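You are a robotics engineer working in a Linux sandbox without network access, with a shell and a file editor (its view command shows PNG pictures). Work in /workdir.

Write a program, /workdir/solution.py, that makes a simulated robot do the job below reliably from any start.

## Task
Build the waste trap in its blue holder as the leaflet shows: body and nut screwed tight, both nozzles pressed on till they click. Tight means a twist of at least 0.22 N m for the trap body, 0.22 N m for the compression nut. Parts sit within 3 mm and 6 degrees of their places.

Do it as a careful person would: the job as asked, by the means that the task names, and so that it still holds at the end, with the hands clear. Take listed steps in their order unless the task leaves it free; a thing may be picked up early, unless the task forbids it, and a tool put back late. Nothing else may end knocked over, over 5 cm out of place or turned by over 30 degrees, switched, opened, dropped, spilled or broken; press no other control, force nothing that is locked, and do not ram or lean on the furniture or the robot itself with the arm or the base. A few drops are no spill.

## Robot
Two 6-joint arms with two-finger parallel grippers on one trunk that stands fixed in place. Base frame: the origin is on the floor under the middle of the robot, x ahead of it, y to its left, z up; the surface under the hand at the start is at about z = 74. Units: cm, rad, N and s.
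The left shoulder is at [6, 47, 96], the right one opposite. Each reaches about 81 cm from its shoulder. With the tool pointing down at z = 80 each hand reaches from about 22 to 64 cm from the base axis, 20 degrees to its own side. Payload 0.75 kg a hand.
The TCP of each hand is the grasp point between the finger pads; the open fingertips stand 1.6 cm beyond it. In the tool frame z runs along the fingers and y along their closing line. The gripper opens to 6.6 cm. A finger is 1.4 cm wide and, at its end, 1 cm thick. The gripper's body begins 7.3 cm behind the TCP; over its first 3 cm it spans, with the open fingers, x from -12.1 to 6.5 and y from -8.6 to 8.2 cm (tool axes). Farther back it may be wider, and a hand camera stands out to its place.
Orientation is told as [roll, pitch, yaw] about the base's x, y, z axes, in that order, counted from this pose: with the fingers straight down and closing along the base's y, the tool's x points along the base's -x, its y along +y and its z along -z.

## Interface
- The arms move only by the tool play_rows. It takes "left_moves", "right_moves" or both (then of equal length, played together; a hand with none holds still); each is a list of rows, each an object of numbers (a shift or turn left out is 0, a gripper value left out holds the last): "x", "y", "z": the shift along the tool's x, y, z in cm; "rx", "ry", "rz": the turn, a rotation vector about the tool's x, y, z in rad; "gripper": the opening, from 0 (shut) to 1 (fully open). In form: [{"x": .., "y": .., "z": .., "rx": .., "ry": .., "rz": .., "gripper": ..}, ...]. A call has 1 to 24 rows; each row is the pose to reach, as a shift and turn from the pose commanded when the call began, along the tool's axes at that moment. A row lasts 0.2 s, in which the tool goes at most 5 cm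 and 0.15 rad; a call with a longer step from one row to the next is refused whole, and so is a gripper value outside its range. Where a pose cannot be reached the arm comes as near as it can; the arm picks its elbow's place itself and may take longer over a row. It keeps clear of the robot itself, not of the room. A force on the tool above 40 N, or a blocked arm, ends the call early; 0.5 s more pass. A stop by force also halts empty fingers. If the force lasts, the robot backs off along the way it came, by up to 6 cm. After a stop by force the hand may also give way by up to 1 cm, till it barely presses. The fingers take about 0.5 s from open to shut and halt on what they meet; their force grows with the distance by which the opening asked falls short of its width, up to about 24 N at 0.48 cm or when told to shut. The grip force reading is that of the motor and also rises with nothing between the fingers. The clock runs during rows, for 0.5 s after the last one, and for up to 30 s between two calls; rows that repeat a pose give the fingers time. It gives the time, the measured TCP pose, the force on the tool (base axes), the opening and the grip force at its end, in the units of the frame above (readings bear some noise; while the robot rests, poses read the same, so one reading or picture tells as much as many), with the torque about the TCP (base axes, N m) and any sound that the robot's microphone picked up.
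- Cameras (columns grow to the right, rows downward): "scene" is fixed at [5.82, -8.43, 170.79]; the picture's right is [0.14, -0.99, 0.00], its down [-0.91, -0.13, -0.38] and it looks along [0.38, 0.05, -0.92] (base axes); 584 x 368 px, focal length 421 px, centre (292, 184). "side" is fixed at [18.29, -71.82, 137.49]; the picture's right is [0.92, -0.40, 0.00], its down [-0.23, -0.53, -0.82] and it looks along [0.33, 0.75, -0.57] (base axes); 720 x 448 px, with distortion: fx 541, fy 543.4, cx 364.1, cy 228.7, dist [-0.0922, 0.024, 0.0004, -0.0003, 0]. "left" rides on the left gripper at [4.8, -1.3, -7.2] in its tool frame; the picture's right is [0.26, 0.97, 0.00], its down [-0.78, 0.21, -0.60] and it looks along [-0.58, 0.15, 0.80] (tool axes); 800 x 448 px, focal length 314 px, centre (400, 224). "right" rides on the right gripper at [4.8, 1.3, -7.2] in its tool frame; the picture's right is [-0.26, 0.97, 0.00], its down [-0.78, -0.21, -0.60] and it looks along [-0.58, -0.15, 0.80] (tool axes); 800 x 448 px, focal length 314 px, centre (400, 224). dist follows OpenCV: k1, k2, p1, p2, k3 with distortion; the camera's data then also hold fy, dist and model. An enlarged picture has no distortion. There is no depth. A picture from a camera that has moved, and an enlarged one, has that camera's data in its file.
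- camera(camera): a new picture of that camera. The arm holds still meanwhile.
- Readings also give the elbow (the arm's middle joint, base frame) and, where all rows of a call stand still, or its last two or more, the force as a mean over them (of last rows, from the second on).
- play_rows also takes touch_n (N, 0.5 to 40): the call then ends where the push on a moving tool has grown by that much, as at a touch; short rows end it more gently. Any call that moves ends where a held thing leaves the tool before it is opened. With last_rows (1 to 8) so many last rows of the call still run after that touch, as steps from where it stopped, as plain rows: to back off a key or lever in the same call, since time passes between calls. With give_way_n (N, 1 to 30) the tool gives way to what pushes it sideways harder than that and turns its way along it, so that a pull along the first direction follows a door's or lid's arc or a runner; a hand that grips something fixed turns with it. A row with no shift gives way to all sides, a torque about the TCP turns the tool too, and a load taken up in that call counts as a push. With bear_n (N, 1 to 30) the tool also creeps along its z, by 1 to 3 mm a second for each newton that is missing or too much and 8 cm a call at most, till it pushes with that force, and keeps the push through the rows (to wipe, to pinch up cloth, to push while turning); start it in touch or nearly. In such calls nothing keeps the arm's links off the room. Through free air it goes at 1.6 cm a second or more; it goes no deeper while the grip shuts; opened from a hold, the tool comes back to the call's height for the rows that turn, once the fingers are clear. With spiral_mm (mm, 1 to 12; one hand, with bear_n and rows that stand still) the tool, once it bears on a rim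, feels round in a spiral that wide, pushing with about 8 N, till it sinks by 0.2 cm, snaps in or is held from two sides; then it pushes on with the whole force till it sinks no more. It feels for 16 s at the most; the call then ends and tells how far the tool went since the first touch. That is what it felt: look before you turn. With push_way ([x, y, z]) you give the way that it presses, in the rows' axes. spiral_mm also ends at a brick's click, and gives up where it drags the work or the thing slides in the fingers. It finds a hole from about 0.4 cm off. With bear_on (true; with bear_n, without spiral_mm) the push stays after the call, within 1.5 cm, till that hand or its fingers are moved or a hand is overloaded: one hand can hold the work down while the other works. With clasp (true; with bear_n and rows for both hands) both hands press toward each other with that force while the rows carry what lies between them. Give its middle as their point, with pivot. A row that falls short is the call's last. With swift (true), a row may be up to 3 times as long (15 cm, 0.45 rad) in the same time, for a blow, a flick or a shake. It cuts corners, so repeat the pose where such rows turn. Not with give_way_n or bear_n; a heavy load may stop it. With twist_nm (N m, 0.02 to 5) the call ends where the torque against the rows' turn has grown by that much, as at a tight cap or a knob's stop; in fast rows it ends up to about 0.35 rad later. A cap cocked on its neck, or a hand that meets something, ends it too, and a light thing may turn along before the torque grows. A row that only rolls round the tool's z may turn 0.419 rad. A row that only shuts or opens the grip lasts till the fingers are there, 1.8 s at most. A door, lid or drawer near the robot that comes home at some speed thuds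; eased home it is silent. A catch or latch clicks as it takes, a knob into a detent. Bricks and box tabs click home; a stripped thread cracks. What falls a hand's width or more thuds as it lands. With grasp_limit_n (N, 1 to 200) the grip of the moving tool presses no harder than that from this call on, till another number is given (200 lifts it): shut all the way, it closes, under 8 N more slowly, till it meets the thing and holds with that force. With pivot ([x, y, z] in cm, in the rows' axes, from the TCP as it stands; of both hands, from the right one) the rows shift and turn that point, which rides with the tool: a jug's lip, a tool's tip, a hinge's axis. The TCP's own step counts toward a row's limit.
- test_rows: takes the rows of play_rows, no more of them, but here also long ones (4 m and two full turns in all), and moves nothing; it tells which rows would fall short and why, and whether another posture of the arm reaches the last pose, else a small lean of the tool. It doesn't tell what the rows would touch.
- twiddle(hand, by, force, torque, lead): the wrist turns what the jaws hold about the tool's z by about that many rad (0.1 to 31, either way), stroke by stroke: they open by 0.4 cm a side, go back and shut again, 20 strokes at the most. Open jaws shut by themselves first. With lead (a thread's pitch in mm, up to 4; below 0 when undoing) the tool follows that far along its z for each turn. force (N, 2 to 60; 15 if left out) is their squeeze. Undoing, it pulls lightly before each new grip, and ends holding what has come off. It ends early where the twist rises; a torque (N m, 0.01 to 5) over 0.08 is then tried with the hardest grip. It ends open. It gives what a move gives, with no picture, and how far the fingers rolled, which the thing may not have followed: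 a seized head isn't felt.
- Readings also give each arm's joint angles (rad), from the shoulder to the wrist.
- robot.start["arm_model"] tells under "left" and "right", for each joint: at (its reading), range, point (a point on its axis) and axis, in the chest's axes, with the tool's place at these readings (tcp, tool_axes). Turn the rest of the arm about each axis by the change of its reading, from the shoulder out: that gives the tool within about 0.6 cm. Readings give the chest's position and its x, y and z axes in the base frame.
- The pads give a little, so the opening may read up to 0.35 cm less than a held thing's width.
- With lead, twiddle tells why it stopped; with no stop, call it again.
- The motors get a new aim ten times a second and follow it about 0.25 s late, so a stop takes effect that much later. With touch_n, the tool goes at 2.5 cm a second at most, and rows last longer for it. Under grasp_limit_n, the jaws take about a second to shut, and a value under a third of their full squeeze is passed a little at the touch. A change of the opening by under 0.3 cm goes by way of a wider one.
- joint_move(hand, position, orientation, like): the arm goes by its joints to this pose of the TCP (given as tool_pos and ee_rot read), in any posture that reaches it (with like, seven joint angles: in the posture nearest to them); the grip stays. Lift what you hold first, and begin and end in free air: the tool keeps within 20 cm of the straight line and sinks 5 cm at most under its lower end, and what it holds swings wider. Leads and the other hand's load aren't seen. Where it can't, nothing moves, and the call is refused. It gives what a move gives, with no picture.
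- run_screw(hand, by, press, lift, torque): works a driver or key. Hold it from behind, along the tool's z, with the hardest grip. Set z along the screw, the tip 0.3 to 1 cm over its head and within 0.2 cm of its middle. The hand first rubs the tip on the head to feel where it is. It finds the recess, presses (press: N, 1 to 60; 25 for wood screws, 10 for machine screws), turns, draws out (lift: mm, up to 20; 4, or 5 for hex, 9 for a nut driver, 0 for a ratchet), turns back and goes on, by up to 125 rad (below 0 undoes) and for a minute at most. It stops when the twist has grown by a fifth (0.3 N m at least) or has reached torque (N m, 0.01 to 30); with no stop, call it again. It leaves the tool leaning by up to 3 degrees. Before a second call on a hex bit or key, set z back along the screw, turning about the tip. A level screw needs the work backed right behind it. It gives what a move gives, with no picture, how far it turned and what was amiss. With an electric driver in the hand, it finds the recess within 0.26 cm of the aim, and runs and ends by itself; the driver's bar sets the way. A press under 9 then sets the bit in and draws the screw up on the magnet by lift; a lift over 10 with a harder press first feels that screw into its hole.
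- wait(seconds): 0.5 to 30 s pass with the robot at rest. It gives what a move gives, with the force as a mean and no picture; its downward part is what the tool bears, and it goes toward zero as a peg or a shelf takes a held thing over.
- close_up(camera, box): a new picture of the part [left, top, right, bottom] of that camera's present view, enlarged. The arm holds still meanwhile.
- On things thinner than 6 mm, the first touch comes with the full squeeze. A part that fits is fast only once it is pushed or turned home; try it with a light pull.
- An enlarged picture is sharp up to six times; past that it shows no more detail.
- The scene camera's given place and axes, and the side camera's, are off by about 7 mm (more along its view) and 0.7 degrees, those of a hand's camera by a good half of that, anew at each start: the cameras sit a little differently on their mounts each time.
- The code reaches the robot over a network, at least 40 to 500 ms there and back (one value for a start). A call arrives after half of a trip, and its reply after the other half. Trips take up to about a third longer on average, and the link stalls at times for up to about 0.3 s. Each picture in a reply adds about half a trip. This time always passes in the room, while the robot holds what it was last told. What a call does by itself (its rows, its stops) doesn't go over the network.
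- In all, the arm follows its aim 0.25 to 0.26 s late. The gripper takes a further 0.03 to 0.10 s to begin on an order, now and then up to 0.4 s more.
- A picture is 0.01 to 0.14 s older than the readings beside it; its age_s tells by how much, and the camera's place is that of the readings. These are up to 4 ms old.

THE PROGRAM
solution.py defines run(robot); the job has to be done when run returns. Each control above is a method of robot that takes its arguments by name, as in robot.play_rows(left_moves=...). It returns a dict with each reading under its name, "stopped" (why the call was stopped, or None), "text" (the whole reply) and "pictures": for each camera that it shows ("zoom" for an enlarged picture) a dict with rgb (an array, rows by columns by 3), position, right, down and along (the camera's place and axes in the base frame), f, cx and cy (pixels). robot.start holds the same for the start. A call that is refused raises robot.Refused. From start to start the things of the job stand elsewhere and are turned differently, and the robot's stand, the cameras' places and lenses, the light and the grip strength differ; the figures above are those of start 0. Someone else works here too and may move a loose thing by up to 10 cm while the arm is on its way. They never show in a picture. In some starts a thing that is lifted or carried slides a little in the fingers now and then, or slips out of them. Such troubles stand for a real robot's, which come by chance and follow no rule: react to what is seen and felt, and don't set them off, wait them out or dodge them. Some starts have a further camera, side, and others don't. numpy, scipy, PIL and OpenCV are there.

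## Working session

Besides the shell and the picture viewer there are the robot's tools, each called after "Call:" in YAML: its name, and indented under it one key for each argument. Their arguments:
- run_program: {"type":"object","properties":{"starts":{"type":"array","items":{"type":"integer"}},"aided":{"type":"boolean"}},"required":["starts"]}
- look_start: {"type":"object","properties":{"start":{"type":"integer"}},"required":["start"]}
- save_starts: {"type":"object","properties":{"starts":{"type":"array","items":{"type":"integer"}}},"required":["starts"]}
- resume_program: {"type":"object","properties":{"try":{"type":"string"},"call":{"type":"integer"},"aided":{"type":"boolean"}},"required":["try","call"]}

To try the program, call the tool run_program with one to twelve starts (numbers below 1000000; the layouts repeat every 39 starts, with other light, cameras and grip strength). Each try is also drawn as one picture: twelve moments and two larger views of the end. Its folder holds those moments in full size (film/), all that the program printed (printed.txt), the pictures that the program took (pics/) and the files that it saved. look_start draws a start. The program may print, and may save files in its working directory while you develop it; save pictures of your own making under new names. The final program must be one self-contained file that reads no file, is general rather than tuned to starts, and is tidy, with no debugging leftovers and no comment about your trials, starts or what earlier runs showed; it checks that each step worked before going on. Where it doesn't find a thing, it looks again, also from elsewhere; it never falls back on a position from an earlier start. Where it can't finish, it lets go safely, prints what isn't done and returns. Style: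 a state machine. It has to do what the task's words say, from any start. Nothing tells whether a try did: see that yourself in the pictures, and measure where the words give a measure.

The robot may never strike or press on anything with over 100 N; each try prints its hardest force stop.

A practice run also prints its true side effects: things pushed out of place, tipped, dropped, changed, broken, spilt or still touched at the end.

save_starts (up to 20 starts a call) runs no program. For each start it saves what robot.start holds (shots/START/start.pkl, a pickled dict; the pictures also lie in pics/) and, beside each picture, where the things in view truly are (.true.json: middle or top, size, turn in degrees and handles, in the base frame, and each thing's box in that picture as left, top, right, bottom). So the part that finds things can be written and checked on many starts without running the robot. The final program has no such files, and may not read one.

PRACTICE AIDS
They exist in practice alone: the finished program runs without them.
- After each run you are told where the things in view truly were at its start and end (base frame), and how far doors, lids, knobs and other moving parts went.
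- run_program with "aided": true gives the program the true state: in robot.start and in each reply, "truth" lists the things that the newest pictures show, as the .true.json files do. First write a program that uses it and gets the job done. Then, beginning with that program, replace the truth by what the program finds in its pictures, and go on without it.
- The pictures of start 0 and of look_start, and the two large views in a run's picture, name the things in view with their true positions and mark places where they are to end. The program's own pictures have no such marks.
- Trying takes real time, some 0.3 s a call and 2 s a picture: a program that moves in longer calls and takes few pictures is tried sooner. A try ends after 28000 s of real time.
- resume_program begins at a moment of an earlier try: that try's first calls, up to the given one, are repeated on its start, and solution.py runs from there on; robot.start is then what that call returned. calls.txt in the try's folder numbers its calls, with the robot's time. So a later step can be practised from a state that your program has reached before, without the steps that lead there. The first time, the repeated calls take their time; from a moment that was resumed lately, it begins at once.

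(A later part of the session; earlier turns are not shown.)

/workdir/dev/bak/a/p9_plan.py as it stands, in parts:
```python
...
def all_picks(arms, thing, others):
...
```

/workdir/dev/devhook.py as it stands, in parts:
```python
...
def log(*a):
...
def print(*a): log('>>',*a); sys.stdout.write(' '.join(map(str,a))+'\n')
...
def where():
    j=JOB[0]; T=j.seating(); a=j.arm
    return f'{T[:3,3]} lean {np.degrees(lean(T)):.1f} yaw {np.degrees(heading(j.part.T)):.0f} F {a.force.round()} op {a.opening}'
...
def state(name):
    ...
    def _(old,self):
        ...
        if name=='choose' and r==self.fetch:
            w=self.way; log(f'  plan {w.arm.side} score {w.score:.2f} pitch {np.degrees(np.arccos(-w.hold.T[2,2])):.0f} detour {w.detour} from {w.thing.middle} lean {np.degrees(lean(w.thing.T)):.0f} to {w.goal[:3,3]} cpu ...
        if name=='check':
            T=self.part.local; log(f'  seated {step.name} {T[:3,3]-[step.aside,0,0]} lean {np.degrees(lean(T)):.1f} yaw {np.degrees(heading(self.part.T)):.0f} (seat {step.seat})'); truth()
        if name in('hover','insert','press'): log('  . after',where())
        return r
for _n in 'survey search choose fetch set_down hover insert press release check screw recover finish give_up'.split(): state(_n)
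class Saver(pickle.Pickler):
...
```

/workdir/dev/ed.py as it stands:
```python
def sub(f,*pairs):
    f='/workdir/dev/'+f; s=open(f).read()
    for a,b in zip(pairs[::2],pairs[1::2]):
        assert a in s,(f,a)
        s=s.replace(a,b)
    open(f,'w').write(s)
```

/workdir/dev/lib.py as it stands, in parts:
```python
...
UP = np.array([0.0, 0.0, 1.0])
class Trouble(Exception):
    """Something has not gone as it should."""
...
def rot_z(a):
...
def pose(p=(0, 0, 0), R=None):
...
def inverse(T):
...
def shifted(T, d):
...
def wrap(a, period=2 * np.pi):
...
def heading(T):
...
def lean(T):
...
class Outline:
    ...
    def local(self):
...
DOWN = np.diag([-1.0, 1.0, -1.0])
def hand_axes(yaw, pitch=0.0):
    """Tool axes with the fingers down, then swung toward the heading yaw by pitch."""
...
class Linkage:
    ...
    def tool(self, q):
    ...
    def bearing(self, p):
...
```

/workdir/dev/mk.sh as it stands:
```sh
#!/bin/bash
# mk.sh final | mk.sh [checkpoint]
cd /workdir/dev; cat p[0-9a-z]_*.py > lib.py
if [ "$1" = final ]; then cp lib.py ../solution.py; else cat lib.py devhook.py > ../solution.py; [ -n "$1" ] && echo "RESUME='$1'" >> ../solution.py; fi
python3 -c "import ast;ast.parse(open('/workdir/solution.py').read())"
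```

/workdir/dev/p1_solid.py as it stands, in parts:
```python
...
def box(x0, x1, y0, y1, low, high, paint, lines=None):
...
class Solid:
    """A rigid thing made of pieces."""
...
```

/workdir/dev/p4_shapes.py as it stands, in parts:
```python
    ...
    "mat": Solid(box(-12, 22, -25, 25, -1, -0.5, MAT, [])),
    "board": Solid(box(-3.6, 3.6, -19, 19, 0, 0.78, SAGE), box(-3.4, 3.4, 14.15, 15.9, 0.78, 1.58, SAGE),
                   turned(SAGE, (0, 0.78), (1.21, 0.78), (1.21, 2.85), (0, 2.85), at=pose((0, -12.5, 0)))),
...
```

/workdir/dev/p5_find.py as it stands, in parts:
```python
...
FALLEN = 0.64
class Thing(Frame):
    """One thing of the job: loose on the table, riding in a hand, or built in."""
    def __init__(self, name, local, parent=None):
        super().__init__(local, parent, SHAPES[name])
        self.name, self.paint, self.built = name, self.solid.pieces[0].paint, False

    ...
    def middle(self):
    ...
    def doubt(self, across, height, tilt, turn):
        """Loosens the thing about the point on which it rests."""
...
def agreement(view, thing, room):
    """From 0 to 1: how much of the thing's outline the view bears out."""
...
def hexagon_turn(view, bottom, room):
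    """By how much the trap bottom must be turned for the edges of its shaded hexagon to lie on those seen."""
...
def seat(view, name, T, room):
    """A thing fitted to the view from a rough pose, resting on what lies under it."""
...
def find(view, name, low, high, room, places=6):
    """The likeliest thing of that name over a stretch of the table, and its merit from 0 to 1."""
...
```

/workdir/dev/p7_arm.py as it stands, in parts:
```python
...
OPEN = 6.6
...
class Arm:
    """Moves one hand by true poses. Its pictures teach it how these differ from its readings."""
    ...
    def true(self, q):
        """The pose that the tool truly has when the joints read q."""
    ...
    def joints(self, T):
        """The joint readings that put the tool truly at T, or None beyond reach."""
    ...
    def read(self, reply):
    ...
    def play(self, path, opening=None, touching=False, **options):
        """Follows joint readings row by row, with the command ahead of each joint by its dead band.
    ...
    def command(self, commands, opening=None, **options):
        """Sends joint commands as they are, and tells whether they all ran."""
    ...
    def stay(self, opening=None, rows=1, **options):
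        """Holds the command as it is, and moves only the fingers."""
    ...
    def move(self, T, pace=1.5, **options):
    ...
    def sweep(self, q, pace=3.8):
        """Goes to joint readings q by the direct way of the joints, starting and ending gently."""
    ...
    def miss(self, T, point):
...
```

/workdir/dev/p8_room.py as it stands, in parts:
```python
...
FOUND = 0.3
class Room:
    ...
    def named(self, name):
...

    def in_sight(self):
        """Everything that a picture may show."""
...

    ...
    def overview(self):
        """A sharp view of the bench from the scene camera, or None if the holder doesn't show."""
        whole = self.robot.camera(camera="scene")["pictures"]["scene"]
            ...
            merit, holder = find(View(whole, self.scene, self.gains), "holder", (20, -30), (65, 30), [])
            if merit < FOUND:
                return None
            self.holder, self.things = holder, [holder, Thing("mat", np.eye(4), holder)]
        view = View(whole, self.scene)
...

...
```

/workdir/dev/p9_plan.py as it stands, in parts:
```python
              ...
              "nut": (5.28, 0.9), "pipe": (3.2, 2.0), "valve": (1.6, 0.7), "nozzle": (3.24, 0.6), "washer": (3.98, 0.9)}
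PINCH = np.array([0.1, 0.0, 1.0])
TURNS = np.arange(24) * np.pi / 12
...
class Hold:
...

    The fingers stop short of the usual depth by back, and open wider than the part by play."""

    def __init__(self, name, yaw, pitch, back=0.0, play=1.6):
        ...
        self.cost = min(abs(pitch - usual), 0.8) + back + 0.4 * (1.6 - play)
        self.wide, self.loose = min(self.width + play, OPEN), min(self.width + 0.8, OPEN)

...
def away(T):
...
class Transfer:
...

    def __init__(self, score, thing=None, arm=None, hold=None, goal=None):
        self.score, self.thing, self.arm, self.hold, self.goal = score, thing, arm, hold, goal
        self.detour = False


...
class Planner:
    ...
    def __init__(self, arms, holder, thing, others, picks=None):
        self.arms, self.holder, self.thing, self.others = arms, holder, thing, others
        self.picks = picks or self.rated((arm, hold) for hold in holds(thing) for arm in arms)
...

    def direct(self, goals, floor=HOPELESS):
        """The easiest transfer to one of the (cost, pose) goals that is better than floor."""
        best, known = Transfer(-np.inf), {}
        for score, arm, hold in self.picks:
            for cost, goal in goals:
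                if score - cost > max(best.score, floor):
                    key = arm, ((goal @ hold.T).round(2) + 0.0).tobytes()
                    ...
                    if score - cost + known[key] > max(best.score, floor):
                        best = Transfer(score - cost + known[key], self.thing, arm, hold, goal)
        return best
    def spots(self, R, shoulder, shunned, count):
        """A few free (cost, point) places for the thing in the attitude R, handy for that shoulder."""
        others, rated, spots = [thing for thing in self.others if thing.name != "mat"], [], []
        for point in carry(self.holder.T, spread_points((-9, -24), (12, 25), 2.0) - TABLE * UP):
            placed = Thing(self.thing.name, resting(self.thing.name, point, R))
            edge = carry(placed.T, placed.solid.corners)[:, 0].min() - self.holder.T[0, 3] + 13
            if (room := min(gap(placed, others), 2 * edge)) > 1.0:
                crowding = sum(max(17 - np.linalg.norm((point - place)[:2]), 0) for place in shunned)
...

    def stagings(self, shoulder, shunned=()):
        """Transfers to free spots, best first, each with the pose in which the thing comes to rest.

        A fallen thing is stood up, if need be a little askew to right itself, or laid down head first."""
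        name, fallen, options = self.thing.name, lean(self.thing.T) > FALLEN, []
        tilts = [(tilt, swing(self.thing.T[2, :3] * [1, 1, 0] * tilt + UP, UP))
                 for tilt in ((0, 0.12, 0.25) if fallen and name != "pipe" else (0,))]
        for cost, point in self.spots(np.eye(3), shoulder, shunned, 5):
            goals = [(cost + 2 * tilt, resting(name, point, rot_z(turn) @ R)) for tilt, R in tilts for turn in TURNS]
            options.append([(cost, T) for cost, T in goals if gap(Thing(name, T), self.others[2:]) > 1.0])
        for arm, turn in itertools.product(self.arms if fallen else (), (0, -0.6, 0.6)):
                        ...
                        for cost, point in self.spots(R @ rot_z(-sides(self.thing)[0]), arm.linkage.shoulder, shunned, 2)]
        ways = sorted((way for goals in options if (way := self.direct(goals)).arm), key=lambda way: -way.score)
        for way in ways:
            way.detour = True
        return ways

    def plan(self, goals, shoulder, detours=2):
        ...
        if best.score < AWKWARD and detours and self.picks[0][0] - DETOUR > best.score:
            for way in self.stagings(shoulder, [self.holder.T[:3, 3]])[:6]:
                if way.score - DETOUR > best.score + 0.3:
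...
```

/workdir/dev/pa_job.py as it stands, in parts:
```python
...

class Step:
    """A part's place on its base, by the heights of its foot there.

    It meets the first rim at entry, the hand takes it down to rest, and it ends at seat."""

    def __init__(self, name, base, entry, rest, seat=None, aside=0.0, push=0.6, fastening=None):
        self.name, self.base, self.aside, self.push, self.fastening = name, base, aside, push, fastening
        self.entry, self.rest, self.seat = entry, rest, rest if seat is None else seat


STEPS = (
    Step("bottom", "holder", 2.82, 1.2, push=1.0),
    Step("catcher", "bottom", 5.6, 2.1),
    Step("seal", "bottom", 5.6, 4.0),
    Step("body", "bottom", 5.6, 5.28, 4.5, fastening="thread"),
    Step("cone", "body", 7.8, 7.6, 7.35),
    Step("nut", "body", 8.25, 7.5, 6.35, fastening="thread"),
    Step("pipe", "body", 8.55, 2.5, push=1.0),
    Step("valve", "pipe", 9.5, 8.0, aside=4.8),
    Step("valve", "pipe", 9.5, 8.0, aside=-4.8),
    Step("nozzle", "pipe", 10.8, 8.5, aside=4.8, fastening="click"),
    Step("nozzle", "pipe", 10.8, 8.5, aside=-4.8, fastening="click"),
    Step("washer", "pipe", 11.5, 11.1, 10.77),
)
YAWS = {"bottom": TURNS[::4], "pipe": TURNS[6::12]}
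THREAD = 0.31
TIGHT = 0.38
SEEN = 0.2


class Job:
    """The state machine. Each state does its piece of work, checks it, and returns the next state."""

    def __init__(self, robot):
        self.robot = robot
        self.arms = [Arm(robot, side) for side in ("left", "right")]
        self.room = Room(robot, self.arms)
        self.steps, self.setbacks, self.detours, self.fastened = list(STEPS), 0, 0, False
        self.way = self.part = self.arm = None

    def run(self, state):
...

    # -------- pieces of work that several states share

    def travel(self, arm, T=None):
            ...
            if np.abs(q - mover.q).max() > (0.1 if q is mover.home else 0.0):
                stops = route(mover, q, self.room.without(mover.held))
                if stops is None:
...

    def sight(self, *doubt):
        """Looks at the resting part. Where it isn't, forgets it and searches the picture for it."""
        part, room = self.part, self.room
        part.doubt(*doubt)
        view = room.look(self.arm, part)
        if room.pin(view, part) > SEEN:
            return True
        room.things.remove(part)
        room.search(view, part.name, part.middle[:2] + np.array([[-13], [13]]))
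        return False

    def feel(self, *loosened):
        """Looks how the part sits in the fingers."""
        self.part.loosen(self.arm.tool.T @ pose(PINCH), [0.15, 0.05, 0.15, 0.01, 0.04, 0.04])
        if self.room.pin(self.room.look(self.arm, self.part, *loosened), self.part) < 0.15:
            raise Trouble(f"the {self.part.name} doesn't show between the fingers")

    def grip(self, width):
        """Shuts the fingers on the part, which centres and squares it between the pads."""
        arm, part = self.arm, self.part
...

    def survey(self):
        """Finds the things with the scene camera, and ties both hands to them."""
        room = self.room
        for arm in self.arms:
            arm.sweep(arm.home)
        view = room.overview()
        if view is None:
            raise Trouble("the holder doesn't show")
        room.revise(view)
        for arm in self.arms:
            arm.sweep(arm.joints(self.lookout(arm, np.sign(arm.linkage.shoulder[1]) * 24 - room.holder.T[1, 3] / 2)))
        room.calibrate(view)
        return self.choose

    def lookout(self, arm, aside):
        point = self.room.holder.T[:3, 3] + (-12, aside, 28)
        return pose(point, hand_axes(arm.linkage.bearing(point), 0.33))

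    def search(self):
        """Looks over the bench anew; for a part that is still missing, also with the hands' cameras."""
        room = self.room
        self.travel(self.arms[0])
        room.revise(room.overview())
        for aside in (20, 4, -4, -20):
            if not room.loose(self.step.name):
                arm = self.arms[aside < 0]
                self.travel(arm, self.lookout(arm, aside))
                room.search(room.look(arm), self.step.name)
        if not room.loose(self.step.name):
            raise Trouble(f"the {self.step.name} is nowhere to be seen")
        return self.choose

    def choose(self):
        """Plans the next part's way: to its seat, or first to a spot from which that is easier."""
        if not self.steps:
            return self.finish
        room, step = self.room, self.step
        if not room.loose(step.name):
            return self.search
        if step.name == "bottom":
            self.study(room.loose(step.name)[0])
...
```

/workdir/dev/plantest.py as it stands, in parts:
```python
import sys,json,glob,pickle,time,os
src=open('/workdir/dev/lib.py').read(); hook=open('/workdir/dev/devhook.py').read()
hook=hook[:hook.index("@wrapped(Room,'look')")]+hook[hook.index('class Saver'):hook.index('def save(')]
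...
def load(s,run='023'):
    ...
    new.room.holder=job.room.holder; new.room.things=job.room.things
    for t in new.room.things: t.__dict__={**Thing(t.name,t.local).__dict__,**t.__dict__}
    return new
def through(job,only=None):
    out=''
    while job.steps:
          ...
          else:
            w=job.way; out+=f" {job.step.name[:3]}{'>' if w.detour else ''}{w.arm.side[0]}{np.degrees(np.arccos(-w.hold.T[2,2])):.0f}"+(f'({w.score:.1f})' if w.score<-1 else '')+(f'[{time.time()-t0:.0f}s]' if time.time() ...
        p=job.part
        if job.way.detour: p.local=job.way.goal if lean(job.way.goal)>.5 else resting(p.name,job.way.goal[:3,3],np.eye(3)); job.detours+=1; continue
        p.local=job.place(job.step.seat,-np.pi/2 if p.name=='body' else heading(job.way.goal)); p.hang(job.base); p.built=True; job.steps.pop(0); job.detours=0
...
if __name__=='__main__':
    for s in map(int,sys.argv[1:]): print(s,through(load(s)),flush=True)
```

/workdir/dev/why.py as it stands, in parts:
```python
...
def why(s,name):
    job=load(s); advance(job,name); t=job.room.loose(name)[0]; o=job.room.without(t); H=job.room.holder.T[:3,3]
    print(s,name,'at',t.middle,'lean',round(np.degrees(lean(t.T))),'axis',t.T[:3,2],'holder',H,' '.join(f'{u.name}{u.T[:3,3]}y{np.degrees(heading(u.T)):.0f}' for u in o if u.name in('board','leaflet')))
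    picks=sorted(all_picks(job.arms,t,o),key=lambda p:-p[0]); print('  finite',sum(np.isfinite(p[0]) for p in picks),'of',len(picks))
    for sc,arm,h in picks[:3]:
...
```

```bash
cd /workdir/dev; python3 - <<'E'
from ed import sub
sub('p9_plan.py','''        others, rated, spots = [thing for thing in self.others if thing.name != "mat"], [], []
''','''        rated, spots = [], []
''','gap(placed, others)','gap(placed, self.others)','self.others[2:]','self.others',
'''        """Transfers to free spots, best first, each with the pose in which the thing comes to rest.
''','''        """Transfers to free spots, best first.
''','''    def stagings(self, shoulder, shunned=()):''','''    def stagings(self, shoulder, *shunned):''',
'''        name, fallen, options = self.thing.name, lean(self.thing.T) > FALLEN, []
''','''        name, fallen, options = self.thing.name, lean(self.thing.T) > FALLEN, []
        shunned = (*shunned, self.holder.T[:3, 3])
''','self.stagings(shoulder, [self.holder.T[:3, 3]])','self.stagings(shoulder)')
sub('p4_shapes.py','''    "board": Solid(''','''    "neighbours": Solid(*(box(-14, 28, side * near, side * 70, 0, high, NOTHING)
                          for side in (1, -1) for near, high in ((32.5, 2), (37, 8)))),
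    "board": Solid(''')
sub('p8_room.py','''    def in_sight(self):''','''    def spare(self):
        """The parts that aren't built in yet."""
        return [thing for thing in self.loose() if thing.name in PARTS]

    def obstacles(self, *left_out):
        """What a hand must keep clear of, with the work of others on both sides of the mat."""
        return self.without(*left_out, *self.named("mat")) + [Thing("neighbours", self.holder.T)]

    def in_sight(self):''')
s=open('pa_job.py').read()
a=s.index('class Step:'); b=s.index('    # -------- pieces of work')
s=s[:a]+'''class Step:
    """A part's place on its base, by the heights of its foot there.

    It meets the first rim at entry, the hand takes it down to rest, and it ends at seat.
    It may go in at any of the yaws, which are counted from the holder."""

    def __init__(self, name, base, entry, rest, seat=None, aside=0.0, yaws=TURNS, push=0.6, fastening=None):
        self.name, self.base, self.aside, self.yaws, self.push = name, base, aside, yaws, push
        self.entry, self.rest, self.seat, self.fastening = entry, rest, rest if seat is None else seat, fastening


THREAD_PITCH, THREAD_ANGLE, TIGHT = 0.31, 15.83, 0.38
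ACROSS = -np.pi / 2
PIPE = Step("pipe", "body", 8.55, 4.0, yaws=(ACROSS, -ACROSS), push=1.0)
STEPS = (
    Step("bottom", "holder", 2.82, 1.2, yaws=TURNS[::4], push=1.0),
    Step("catcher", "bottom", 5.6, 2.1),
    Step("seal", "bottom", 5.6, 4.0),
    Step("body", "bottom", 5.6, 5.28, 4.5, yaws=(ACROSS + THREAD_ANGLE,), fastening="thread"),
    Step("cone", "body", 7.8, 7.62, 7.42),
    Step("nut", "body", 8.25, 7.32, 6.47, fastening="thread"),
    PIPE,
    Step("valve", "pipe", 9.5, 8.0, aside=4.8),
    Step("valve", "pipe", 9.5, 8.0, aside=-4.8),
    Step("nozzle", "pipe", 10.8, 8.55, aside=4.8, fastening="click"),
    Step("nozzle", "pipe", 10.8, 8.55, aside=-4.8, fastening="click"),
    Step("washer", "pipe", 11.5, 11.05, 10.77),
)
SEEN, PATIENCE = 0.2, 10


class Job:
    """The state machine. Each state does its piece of work, checks it, and returns the next state."""

    def __init__(self, robot):
        self.robot = robot
        self.arms = [Arm(robot, side) for side in ("left", "right")]
        self.room = Room(robot, self.arms)
        self.steps, self.setbacks, self.detours, self.fastened, self.squared = list(STEPS), 0, 0, False, 0
        self.way = self.part = self.arm = None

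    def run(self, state):
        while state is not None:
            try:
                state = state()
            except (Trouble, self.robot.Refused) as trouble:
                print(f"Setback: {trouble}")
                self.setbacks += 1
                state = self.recover if self.setbacks < PATIENCE + 4 else self.report

    # -------- where things are

    @property
    def step(self):
        return self.steps[0]

    @property
    def base(self):
        return self.room.named(self.step.base)[0]

    def place(self, height, yaw):
        """The pose of the present step's part with its foot at that height on its base."""
        return self.base.T @ pose((self.step.aside, 0, height), rot_z(yaw - heading(self.base.T)))

    def seating(self, part):
        """A part's pose, counted from the base's foot on the axis of the present step's seat."""
        return pose((-self.step.aside, 0, 0)) @ inverse(self.base.T) @ part.T

    def height(self):
        return self.seating(self.part)[2, 3]

    def entered(self, part):
        """Whether a part is at least in the mouth of the present step's seat."""
        T = self.seating(part)
        return (part.name == self.step.name and np.linalg.norm(T[:2, 3]) < 0.8 and lean(T) < 0.35
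                and self.step.seat - 0.6 < T[2, 3] < self.step.entry + 0.15)

    def skew(self, step, part):
        """By how much a part is turned from the nearest of a step's yaws."""
        return min(wrap(heading(part.T) - heading(self.room.holder.T) - np.array(step.yaws)), key=abs)

    def aim(self, height, turn=0.0, aside=(0, 0)):
        """The tool pose that holds the part over its seat, with its foot at that height on its base."""
        return shifted(self.place(height, heading(self.way.goal) + turn), (*aside, 0)) @ inverse(self.part.local)

    def nearest_arm(self, point):
        return min(self.arms, key=lambda arm: np.linalg.norm(point - arm.linkage.shoulder))

    # -------- planning

    def planner(self, thing, others=None):
        return Planner(self.arms, self.room.holder, thing, self.room.obstacles(thing) if others is None else others)

    def put_aside(self, thing, *shunned):
        return best_of(self.planner(thing).stagings(self.nearest_arm(self.base.middle).linkage.shoulder, *shunned))

    def make_room(self):
        """The transfer that takes a part away which the body's outlet would hit, or the grown trap box in."""
        room, levels = self.room, {"holder": 0.0}
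        swept = [Thing("body", self.place(self.step.seat, yaw)) for yaw in TURNS]
        grown = room.obstacles(*room.spare())
        for step in STEPS:
            for thing in room.loose(step.name) if step.name != "body" else ():
                if np.linalg.norm(thing.middle - self.base.middle) < 20:
                    limit = 0 if gap(thing, swept) > 0.8 else np.inf
                    later = self.planner(thing, grown).picks[0][0] - limit
                    if later < AWKWARD - DETOUR and (way := self.put_aside(thing)).score > later + DETOUR:
                        return way
            levels[step.name] = levels[step.base] + step.seat
            grown.append(Thing(step.name, room.holder.T @ pose(R=rot_z(ACROSS)) @ pose((step.aside, 0, levels[step.name]))))
        return None

    def unblock(self, thing, goals, shoulder):
        """The transfer that takes a part away which is in the way of the hand at a thing."""
        room = self.room
        free = self.planner(thing, room.obstacles(*room.spare())).plan(goals, shoulder)
        blockers = [other for other in room.spare() if free.arm and other is not thing and
                    pick_ease(free.arm, thing, free.hold, [other]) < pick_ease(free.arm, thing, free.hold, []) - 1]
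        way = best_of(self.put_aside(other, thing.middle) for other in blockers)
        way.score = min(way.score, free.score) - DETOUR
        return way

    def plan(self):
        """Finds the next transfer: the part to its seat, or first it or another one to a free spot."""
        step, things, turn = self.step, self.room.loose(self.step.name), heading(self.room.holder.T)
        goals = [(0.0, self.place(step.rest, turn + yaw)) for yaw in step.yaws]
        shoulder, may_detour = self.nearest_arm(goals[0][1][:3, 3]).linkage.shoulder, self.detours < 6
        if entered := [thing for thing in things if self.entered(thing)]:
            skew = self.skew(step, entered[0]) if step.name in ("bottom", "pipe") else 0.0
            way = self.planner(entered[0]).direct([(0.0, self.place(step.rest, heading(entered[0].T) - skew))])
        elif not (way := step.name == "body" and may_detour and self.make_room()):
            planners = [self.planner(thing) for thing in things]
            way = best_of(planner.direct(goals) for planner in planners)
            if way.score < AWKWARD and may_detour:
                way = best_of(planner.plan(goals, shoulder) for planner in planners)
            if way.score < AWKWARD - DETOUR and may_detour:
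                way = best_of([way] + [self.unblock(thing, goals, shoulder) for thing in things])
        if not np.isfinite(way.score):
            raise Trouble(f"there is no way to grip the {step.name}")
        self.way, self.part, self.arm = way, way.thing, way.arm

'''+s[b:]
open('pa_job.py','w').write(s)
sub('pa_job.py','route(mover, q, self.room.without(mover.held))','route(mover, q, self.room.obstacles(mover.held))')
s=open('pa_job.py').read()
a=s.index('    def sight(self'); b=s.index('    def feel(self')
s=s[:a]+'''    def sight(self, *doubt):
        """Looks at the resting part, and tells whether it is as known. If not, notes what the picture shows."""
        part, room = self.part, self.room
        part.doubt(*doubt)
        view = room.look(self.arm, part)
        merit = room.pin(view, part)
        if merit < 0.35 or not part.sure and not self.entered(part):
            reach = 2 if merit > SEEN else 13
            others = [thing for thing in room.in_sight() if thing is not part]
            score, found = find(view, part.name, part.middle[:2] - reach, part.middle[:2] + reach, room.without(part))
            if score > FOUND and agreement(view, found, others + [found]) > merit + 0.08:
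                room.things[room.things.index(part)], found.sure = found, True
                return False
        if merit < SEEN:
            room.things.remove(part)
        part.sure = True
        return merit >= SEEN

'''+s[b:]
a=s.index('    def survey(self)')
s=s[:a]+'''    def survey(self):
        """Finds the things with the scene camera, and ties both hands to them."""
        room = self.room
        for arm in self.arms:
            arm.sweep(arm.home)
        room.holder, room.things = None, []
        view = room.overview()
        room.revise(view)
        for arm in self.arms:
            side = np.sign(arm.linkage.shoulder[1])
            aside = side * (24 - 4 * (self.setbacks % 3)) - room.holder.T[1, 3] / 2
            arm.sweep(arm.joints(self.lookout(arm, aside)))
        room.calibrate(view)
        self.arm = self.arms[0]
        return self.choose

    def lookout(self, arm, aside):
        point = self.room.holder.T[:3, 3] + (-12, aside, 28)
        return pose(point, hand_axes(arm.linkage.bearing(point), 0.33))

    def search(self):
        """Looks over the bench anew; for a part that is still missing, also with the hands' cameras."""
        room = self.room
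        self.travel(self.arms[0])
        room.revise(room.overview())
        for aside in (20, 4, -4, -20):
            if not room.loose(self.step.name):
                arm = self.arms[aside < 0]
                self.travel(arm, self.lookout(arm, aside))
                room.search(room.look(arm), self.step.name)
        if not room.loose(self.step.name):
            raise Trouble(f"the {self.step.name} is nowhere to be seen")
        return self.choose

    def choose(self):
        """Decides what to take next, and how."""
        if not self.steps or self.setbacks >= PATIENCE:
            return self.finish
        if not (things := self.room.loose(self.step.name)):
            return self.search
        if self.step.name == "bottom":
            self.study(things[0])
        self.plan()
        return self.fetch

    def study(self, bottom):
        """Finds from the side how the hexagon under the trap bottom is turned."""
        room, arm = self.room, self.nearest_arm(bottom.middle)
        for turn in (0, 0.5, -0.5, 1.0, -1.0):
            R = hand_axes(arm.linkage.bearing(bottom.middle) + turn, 0.55)
            T = pose(bottom.middle - 10 * R[:, 2], R)
            if lean(bottom.T) < 0.3 and ease(arm, shifted(T, -2 * UP), OPEN, room.obstacles(), 4 * UP) > -0.8:
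                self.travel(arm, T)
                bottom.doubt(0.5, 0.05, 0.02, 0.01)
                view = room.look(arm, bottom)
                bottom.local = bottom.local @ pose(R=rot_z(hexagon_turn(view, bottom, room.in_sight())))
                return

    def fetch(self):
        """Comes down on the part, looking twice on the way, and lifts it."""
        arm, part, hold = self.arm, self.part, self.way.hold
        others, back = self.room.obstacles(part), away(part.T @ hold.T)
        planned, turn = pick_ease(arm, part, hold, others), 0.02 if part.name == "bottom" else 0.1
        if ease(arm, shifted(part.T @ hold.T, 5 * back), OPEN, others, 0 * UP) < -1.0:
            arm.stay(hold.wide)
        self.travel(arm, shifted(part.T @ hold.T, 5 * back))
        if not self.sight(0.5, 0.05, 0.05, turn) or pick_ease(arm, part, hold, others) < planned - 0.7:
            return self.rethink()
        arm.move(shifted(part.T @ hold.T, (self.over_tips(part.T @ hold.T) + 1) * back), 1.0, opening=hold.wide)
        if not self.sight(0.2, 0.03, 0.03, turn / 2):
            return self.rethink()
        arm.failed_grips.append(part.T @ hold.T)
        arm.move(part.T @ hold.T, 0.5)
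        arm.settle(part.T @ hold.T, PINCH, 0.12, 0.12, 4)
        if np.linalg.norm(arm.miss(part.T @ hold.T, PINCH)) > 0.5:
            raise Trouble(f"the fingers don't get round the {part.name}")
        self.grip(hold.width)
        if self.entered(part):
            arm.move(self.aim(self.height()), 0.3, touching=True)
            return self.insert
        arm.move(shifted(arm.tool.T, 2.8 * UP), 0.7)
        self.feel()
        arm.failed_grips.pop()
        return self.set_down if self.way.detour else self.hover

    def rethink(self):
        self.setbacks += 0.5
        self.arm.stay(OPEN if self.arm.opening > OPEN - 0.3 else None)
        return self.choose

    def set_down(self):
        """Puts the part on a free spot of the table."""
        arm, part = self.arm, self.part
        self.detours += 1
        self.travel(arm, shifted(self.way.goal, 3 * UP) @ inverse(part.local))
        self.feel()
        arm.move(shifted(self.way.goal, 0.6 * UP) @ inverse(part.local), 0.7)
        for depth in (0.15, 0.3, 0.45, 0.6):
            arm.move(shifted(self.way.goal, -depth * UP) @ inverse(part.local), 0.25, touching=True)
            if part.T[2, 3] < self.way.goal[2, 3] + 0.08:
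                break
        self.let_go()
        self.withdraw()
        part.local = settled(part.name, part.T)
        self.sight(0.3, 0.05, 0.03, 0.1)
        return self.choose

    def hover(self):
        """Brings the part over its seat, and measures both in one picture."""
        arm, bottom = self.arm, self.room.named("bottom")[0]
        self.travel(arm, self.aim(self.step.entry + 3.0))
        for height in (1.0, 0.6):
            loosened = [thing for thing in (bottom, self.base) if thing.built]
            for thing in loosened:
                thing.doubt(*((0.1, 0.01, 0.006) if thing is bottom else (0.03, 0.01, 0.004)), 0.04)
            self.feel(*loosened)
            arm.move(self.aim(self.step.entry + height), 0.6)
        arm.settle(self.aim(self.step.entry + 0.6), self.part.local[:3, 3], 0.06, 0.3, 3)
        return self.insert

    def insert(self):
        """Works the part down to its rest with small twists, and circles where it sticks."""
        arm, step, stalls = self.arm, self.step, 0
        arm.clicked = False
        while stalls < 5:
            before = self.height()
            low = max(min(before, step.entry + 0.2) - step.push * (1 + 0.15 * stalls), step.rest - 0.4)
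            turn, radius = min(0.05 + 0.08 * stalls, 0.25), 0.08 * max(stalls - 1, 0)
            path = [arm.joints(self.aim(before + (low - before) * min(phase / np.pi, 1), turn * np.sin(phase),
                                        radius * np.array([np.cos(phase), np.sin(phase)])))
                    for phase in np.arange(1, 13) * np.pi / 6]
            arm.play([q for q in path if q is not None and np.abs(q - arm.q).max() < 0.6], touching=True)
            if self.height() < step.rest + 0.12 or step.fastening == "click" and arm.clicked:
                break
            stalls = stalls + 1 if self.height() > before - 0.15 else 0
        else:
            self.feel()
            if self.height() > step.entry - 0.25:
                arm.move(shifted(arm.tool.T, 2 * UP), 0.6)
                self.setbacks += 1
                return self.hover if self.setbacks < PATIENCE else self.recover
        return self.press if step.fastening == "click" else self.release

    def press(self):
        """Presses harder and harder till the part clicks."""
        arm = self.arm
        for depth in (0.5, 1.0, 1.5, 2.0, 2.5):
            if not (self.fastened or arm.clicked):
                arm.move(self.aim(self.height() - depth), 0.2, touching=True)
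        self.fastened = self.fastened or arm.clicked
        return self.release

    def release(self):
        self.let_go(self.base)
        self.withdraw()
        return self.check

    def check(self):
        """Looks whether the part sits as it should. If not, it is taken in hand again."""
        room, step, part, base = self.room, self.step, self.part, self.base
        part.local = pose((step.aside, 0, np.clip(part.local[2, 3], step.seat, step.entry)), rot_z(heading(part.local)))
        part.doubt(0.1, 0.3, 0.02, 0.1)
        base.doubt(0.03, 0.01, 0.004, 0.06)
        if room.pin(room.look(self.arm, part, *[base] * base.built), part) < SEEN:
            room.things.remove(part)
            self.fastened = False
            raise Trouble(f"the {part.name} isn't at its place")
        threaded = step.fastening == "thread" and not self.fastened
        part.built = (self.entered(part) and self.height() < (step.rest if threaded else step.seat) + 0.25
                      and lean(self.seating(part)) < 0.1 and (self.fastened or step.fastening != "click"))
        if not part.built:
            print(f"Setback: the {part.name} isn't home yet")
            self.setbacks += 1
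            return self.choose
        return self.screw if threaded else self.advance

    def advance(self):
        """Goes on to the next step. Before the last, a pipe that the work has turned is squared again."""
        self.steps.pop(0)
        self.setbacks, self.detours, self.fastened = 0, 0, False
        for arm in self.arms:
            arm.failed_grips.clear()
        if len(self.steps) == 1 and self.squared < 2 and abs(self.skew(PIPE, self.base)) > 0.06:
            self.base.built, self.squared = False, self.squared + 1
            self.steps.insert(0, PIPE)
        return self.choose

    def coaxial(self, roll, rise=0.0):
        """The tool pose that grips the part along its axis with the last joint at that angle."""
        T = self.part.T @ pose(UP * (GRIPS[self.part.name][1] + 1.6 + rise), DOWN)
        if (q := self.arm.joints(T)) is None:
            raise Trouble("the thread is out of reach")
        return self.arm.true(np.r_[q[:5], roll])

    def wind(self, angle, rate):
        """Turns the last joint clockwise and follows the thread down. Tells whether the twist rose."""
        arm, count = self.arm, int(abs(angle) / rate) + 1
        change = arm.joints(shifted(arm.tool.T, -UP * THREAD_PITCH * angle / (2 * np.pi))) - arm.q
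        change[5] = -arm.linkage.sense * angle
        commands = [arm.q + arm.lead + change * k / count for k in range(1, count + 1)]
        return not arm.command(commands, twist_nm=0.12 if angle > 0 else 1.0) or arm.torque > 0.2

    def tighten(self):
        """Adds torque in small steps, and tells whether it has come up to tight."""
        arm = self.arm
        for _ in range(8):
            if arm.torque < TIGHT:
                arm.command([arm.q + arm.lead - arm.linkage.sense * 0.018 * np.eye(6)[5]] * 2)
        return arm.torque >= TIGHT

    def screw(self):
        """Turns the part down its thread stroke by stroke, slowly near the end, till it is tight."""
        step, part = self.step, self.part
        arm = self.arm = self.nearest_arm(part.middle)
        sense, turned = -arm.linkage.sense, 0.0
        self.travel(arm, self.coaxial(-2.6 * sense, self.over_tips(self.coaxial(0)) + 0.7))
        for _ in range(7):
            part.doubt(0.05, 0.15, 0.01, 0.2)
            self.room.look(arm, part)
            left = (self.height() - step.seat) / THREAD_PITCH * 2 * np.pi
            brisk = max(min(left, THREAD_ANGLE - turned) - 1.5, left - 4)
            arm.settle(self.coaxial(-2.6 * sense), (0, 0, 0), 0.1, 0.2, 4)
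            self.grip(GRIPS[part.name][0])
            arm.move(shifted(arm.tool.T, -0.3 * UP), touching=True)
            while (done := sense * arm.q[5] + 2.6) < 5.1:
                pace = (min(brisk - done, 4.5), 0.2) if brisk - done > 0.5 else (0.8, 0.035)
                if self.wind(min(pace[0], 5.4 - done), pace[1]) and self.tighten():
                    if left - done < 9:
                        self.fastened = True
                        return self.release
                    self.wind(-sense * arm.q[5] - 2.8, 0.1)
                    raise Trouble(f"the {part.name} binds on its thread")
            turned += done
            self.let_go(self.base)
            arm.stay(OPEN)
            part.local, part.built = pose(UP * part.local[2, 3], rot_z(heading(part.local))), True
            arm.move(self.coaxial(arm.q[5], 0.8), 0.5)
            arm.sweep(np.r_[arm.q[:5], -2.6 * sense])
        raise Trouble(f"the {part.name} doesn't get tight")

    def recover(self):
        """Frees the hand after a setback."""
        arm, room = self.arm, self.room
        if arm is None:
            return self.survey if self.setbacks < PATIENCE else self.report
        if arm.held and self.entered(arm.held):
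            return self.release
        if arm.held and arm.opening < 0.5 * arm.held_width:
            room.things.remove(arm.held)
            arm.held = None
        if arm.held:
            arm.move(shifted(arm.tool.T, 2 * UP), 0.8)
            planner = Planner(self.arms, room.holder, arm.held, room.obstacles(arm.held), [(0.0, arm, self.way.hold)])
            self.way = best_of(planner.stagings(arm.linkage.shoulder))
            return self.set_down if self.way.arm else self.report
        arm.stay(min(arm.opening + 1.5, OPEN))
        arm.move(shifted(arm.tool.T, 4 * away(arm.tool.T)), 0.8)
        arm.stay(OPEN)
        return self.search if self.setbacks < PATIENCE else self.finish

    def finish(self):
        self.travel(self.arms[0])
        return self.report

    def report(self):
        print("Not done: " + ", ".join(step.name for step in self.steps) if self.steps else "The trap is built.")


def run(robot):
    job = Job(robot)
    job.run(job.survey)
'''
open('pa_job.py','w').write(s)
sub('p5_find.py','self.name, self.paint, self.built = name, self.solid.pieces[0].paint, False','self.name, self.paint, self.built, self.sure = name, self.solid.pieces[0].paint, False, False')
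sub('p8_room.py','''"""A sharp view of the bench from the scene camera, or None if the holder doesn't show."""''','''"""A sharp view of the bench from the scene camera. The first one begins with finding the holder."""''','''            if merit < FOUND:
                return None
            self.holder''','''            if merit < FOUND:
                raise Trouble("the holder doesn't show")
            self.holder''')
sub('devhook.py',"j.seating()","j.seating(j.part)","for _n in 'survey search choose fetch set_down hover insert press release check screw recover finish give_up'","for _n in 'survey search choose fetch set_down hover insert press release check screw recover finish'",
 "to {w.goal[:3,3]} cpu","{w.thing.name} to {w.goal[:3,3]} lean {np.degrees(lean(w.goal)):.0f} cpu",
 "log(f'  seated {step.name} {T[:3,3]-[step.aside,0,0]}","log(f'  seated {self.part.built} {step.name} {T[:3,3]-[step.aside,0,0]}")
sub('plantest.py','''{job.step.name[:3]}{'>' if''','''{w.thing.name[:3]}{('>' if lean(w.goal)<.6 else '~') if''','job.way.goal if lean(job.way.goal)>.5 else resting(p.name,job.way.goal[:3,3],np.eye(3))','settled(p.name,job.way.goal)',
"    return new","""    for t in new.room.things:
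        if t.name=='valve' and lean(t.T)>2.5: t.local=resting('valve',t.middle,np.eye(3))
        if t.name=='pipe' and t.T[2,3]>76 and lean(t.T)<.2: t.local=shifted(t.T,UP*(74.78-t.T[2,3]))
    return new""")
sub('why.py','o=job.room.without(t)','o=job.room.obstacles(t)','sorted(all_picks(job.arms,t,o),key=lambda p:-p[0])','job.planner(t).picks')
E
bash mk.sh; cd ..; cat > dev/pt.sh <<'E'
cd /workdir; (python3 dev/plantest.py 39 40 41 43 44 45 > /tmp/a.txt 2>&1 &  python3 dev/plantest.py 48 50 51 54 59 62 > /tmp/b.txt 2>&1; wait); cat /tmp/a.txt /tmp/b.txt
E
time bash dev/pt.sh
```

```text
39  botr11 catl11 seal20 bodl20[17s] conl20 nutr11 pip~r100(-2.1)[10s] pipr72(-1.1) valr20(-1.1) noz>r6(-2.9)[33s] valr56(-2.2)[11s] nozr20 noz>l20(-1.6) nozr20 wasr11
40  botl11 catl6 seal6 bodl0[6s] conl20(-1.1) nutr6 pipr20 valr20(-1.1) valr11 nozr20 nozr6 wasl6
41  botr29 catl29 seal29 pip>r0 bodr29[14s] conl46(-2.6)[6s] nutr11 pipr0 valr11 vall29(-1.3) nozr6 nozr6 wasr6
43  botl11 catr6 seal6 bodl0[10s] conl23(-1.2) nutl11 pipr11 valr20(-1.1) valr52(-2.0) nozl11 nozr6 wasl6
44  botl11 catl6 seal6 bodl0[9s] pip>r0(-1.6) conr29 nutr20 pipr11 valr20(-1.2) valr29(-1.3) nozr20 nozr20 wasr11
45  botl11 catl6 seal6 bodl0[8s] conl29(-1.4) nutr20 pipr40 vall29(-1.3) valr20(-1.0) nozl20 nozr20 wasl6
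48  botl11 catl6 seal6 bodl0[17s] conr29(-1.1) nutl11 pipr29 vall20(-1.0) valr11(-1.1) nozl6 nozl29 wasl42(-1.7)[8s]
50  botl11 catl11 seal15(-1.8) bodl20[13s] conl29(-1.1) nutl20 pip~r95(-2.0)[26s] pipr72(-1.1) valr11(-1.1) valr11(-1.4) nozr11 nozr6 wasr11
51  botl11 catl6 seal6 bodl0[10s] conl35(-1.6)[8s] nutl6 pipr29 vall11 valr20(-1.0) nozl20 nozr40 wasr50(-2.8)
54  botl11 catl6 seal6 bodl0 conl6 nutr6 pip~r97(-2.0)[10s] pipr72(-1.3) valr20(-1.0) valr11 nozr20 nozr6 wasl11(-1.1)
59  botr11 catl20 seal20 bodr0[8s] conr40(-1.4) nutr20 pip~r100(-1.8)[8s] pipl72(-1.1) valr11 vall40(-2.0) nozr6 nozr6 wasr20(-1.3)
62  botl11 catl6 seal6 bodl0[12s] conl15(-1.3) nutl6 pip~r100(-1.9)[7s] pipr72(-1.2) vall11 vall11 nozl11 nozr20 wasl6
real	3m59.621s
user	7m50.364s
sys	0m0.343s
```

```bash
cd /workdir/dev; python3 - <<'E'
from ed import sub
sub('p9_plan.py','''        self.wide, self.loose = min(self.width + play''','''        foot = inverse(self.T)[:3, 3] - CAMERA
        self.seat_cost = 3 * max(0.2 + np.arctan2(foot[0], foot[2]), 0) + max(abs(pitch) - 0.8, 0)
        self.wide, self.loose = min(self.width + play''','''    The fingers stop short of the usual depth by back, and open wider than the part by play."""''',
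'''    The fingers stop short of the usual depth by back, and open wider than the part by play.
    At a seat it costs more if the hand lies flat, or if its camera can't see the part's foot."""''',
'PINCH = np.array([0.1, 0.0, 1.0])','PINCH, CAMERA = np.array([0.1, 0.0, 1.0]), np.array([4.8, 0.0, -7.2])',
'''    def direct(self, goals, floor=HOPELESS):
        """The easiest transfer to one of the (cost, pose) goals that is better than floor."""
        best, known = Transfer(-np.inf), {}
        for score, arm, hold in self.picks:
''','''    def direct(self, goals, detour=False):
        """The easiest transfer to one of the (cost, pose) goals."""
        best, known = Transfer(-np.inf), {}
        for score, arm, hold in self.picks:
            score -= 0 if detour else hold.seat_cost
''','max(best.score, floor)','max(best.score, HOPELESS)','self.thing, arm, hold, goal)','self.thing, arm, hold, goal, detour)',
'''hold=None, goal=None):
        self.score, self.thing, self.arm, self.hold, self.goal = score, thing, arm, hold, goal
        self.detour = False
''','''hold=None, goal=None, detour=False):
        self.score, self.thing, self.arm, self.hold, self.goal, self.detour = score, thing, arm, hold, goal, detour
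''','''        ways = sorted((way for goals in options if (way := self.direct(goals)).arm), key=lambda way: -way.score)
        for way in ways:
            way.detour = True
        return ways
''','''        return sorted((way for goals in options if (way := self.direct(goals, True)).arm), key=lambda way: -way.score)
''')
sub('plantest.py','{np.degrees(np.arccos(-w.hold.T[2,2])):.0f}','{np.degrees(w.hold.pitch):.0f}',"print(s,through(load(s)),flush=True)","print(s,through(load(s),os.environ.get('ONLY')),flush=True)")
sub('devhook.py','{np.degrees(np.arccos(-w.hold.T[2,2])):.0f}','{np.degrees(w.hold.pitch):.0f}')
E
bash mk.sh; cd ..; time ONLY="pipe valve" bash dev/pt.sh
```

```text
39  pip~r-100(-2.2)[23s] pipr-72(-1.5) valr20(-1.1) noz>r6(-3.0)[45s] valr-43(-2.3)[15s]
40  pipr20 valr20(-1.1) valr11
41  pipr0 valr11 valr29(-1.5)
43  pipr11 valr20(-1.1) val>r52(-1.8) valr11
44  pipr6 valr20(-1.2) valr29(-1.3)
45  pipr40(-1.8) vall29(-1.3) valr20(-1.0)
48  pipr29(-1.2) vall20(-1.0) valr11(-1.1)
50  pip~r-95(-2.3)[39s] pipr-72(-1.6) valr11(-1.1) valr-11(-1.4)
51  pipr29(-1.3) vall11 valr20(-1.0)
54  pip~r-97(-2.4)[27s] pipr-49(-1.7) valr20(-1.0) valr11
59  pip~r100(-2.1)[11s] pipl-54(-1.4) valr11 vall40(-2.0)
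62  pip~r100(-2.3)[18s] pipr-49(-1.6) vall11 vall11
real	2m18.387s
user	4m15.827s
sys	0m0.285s
```

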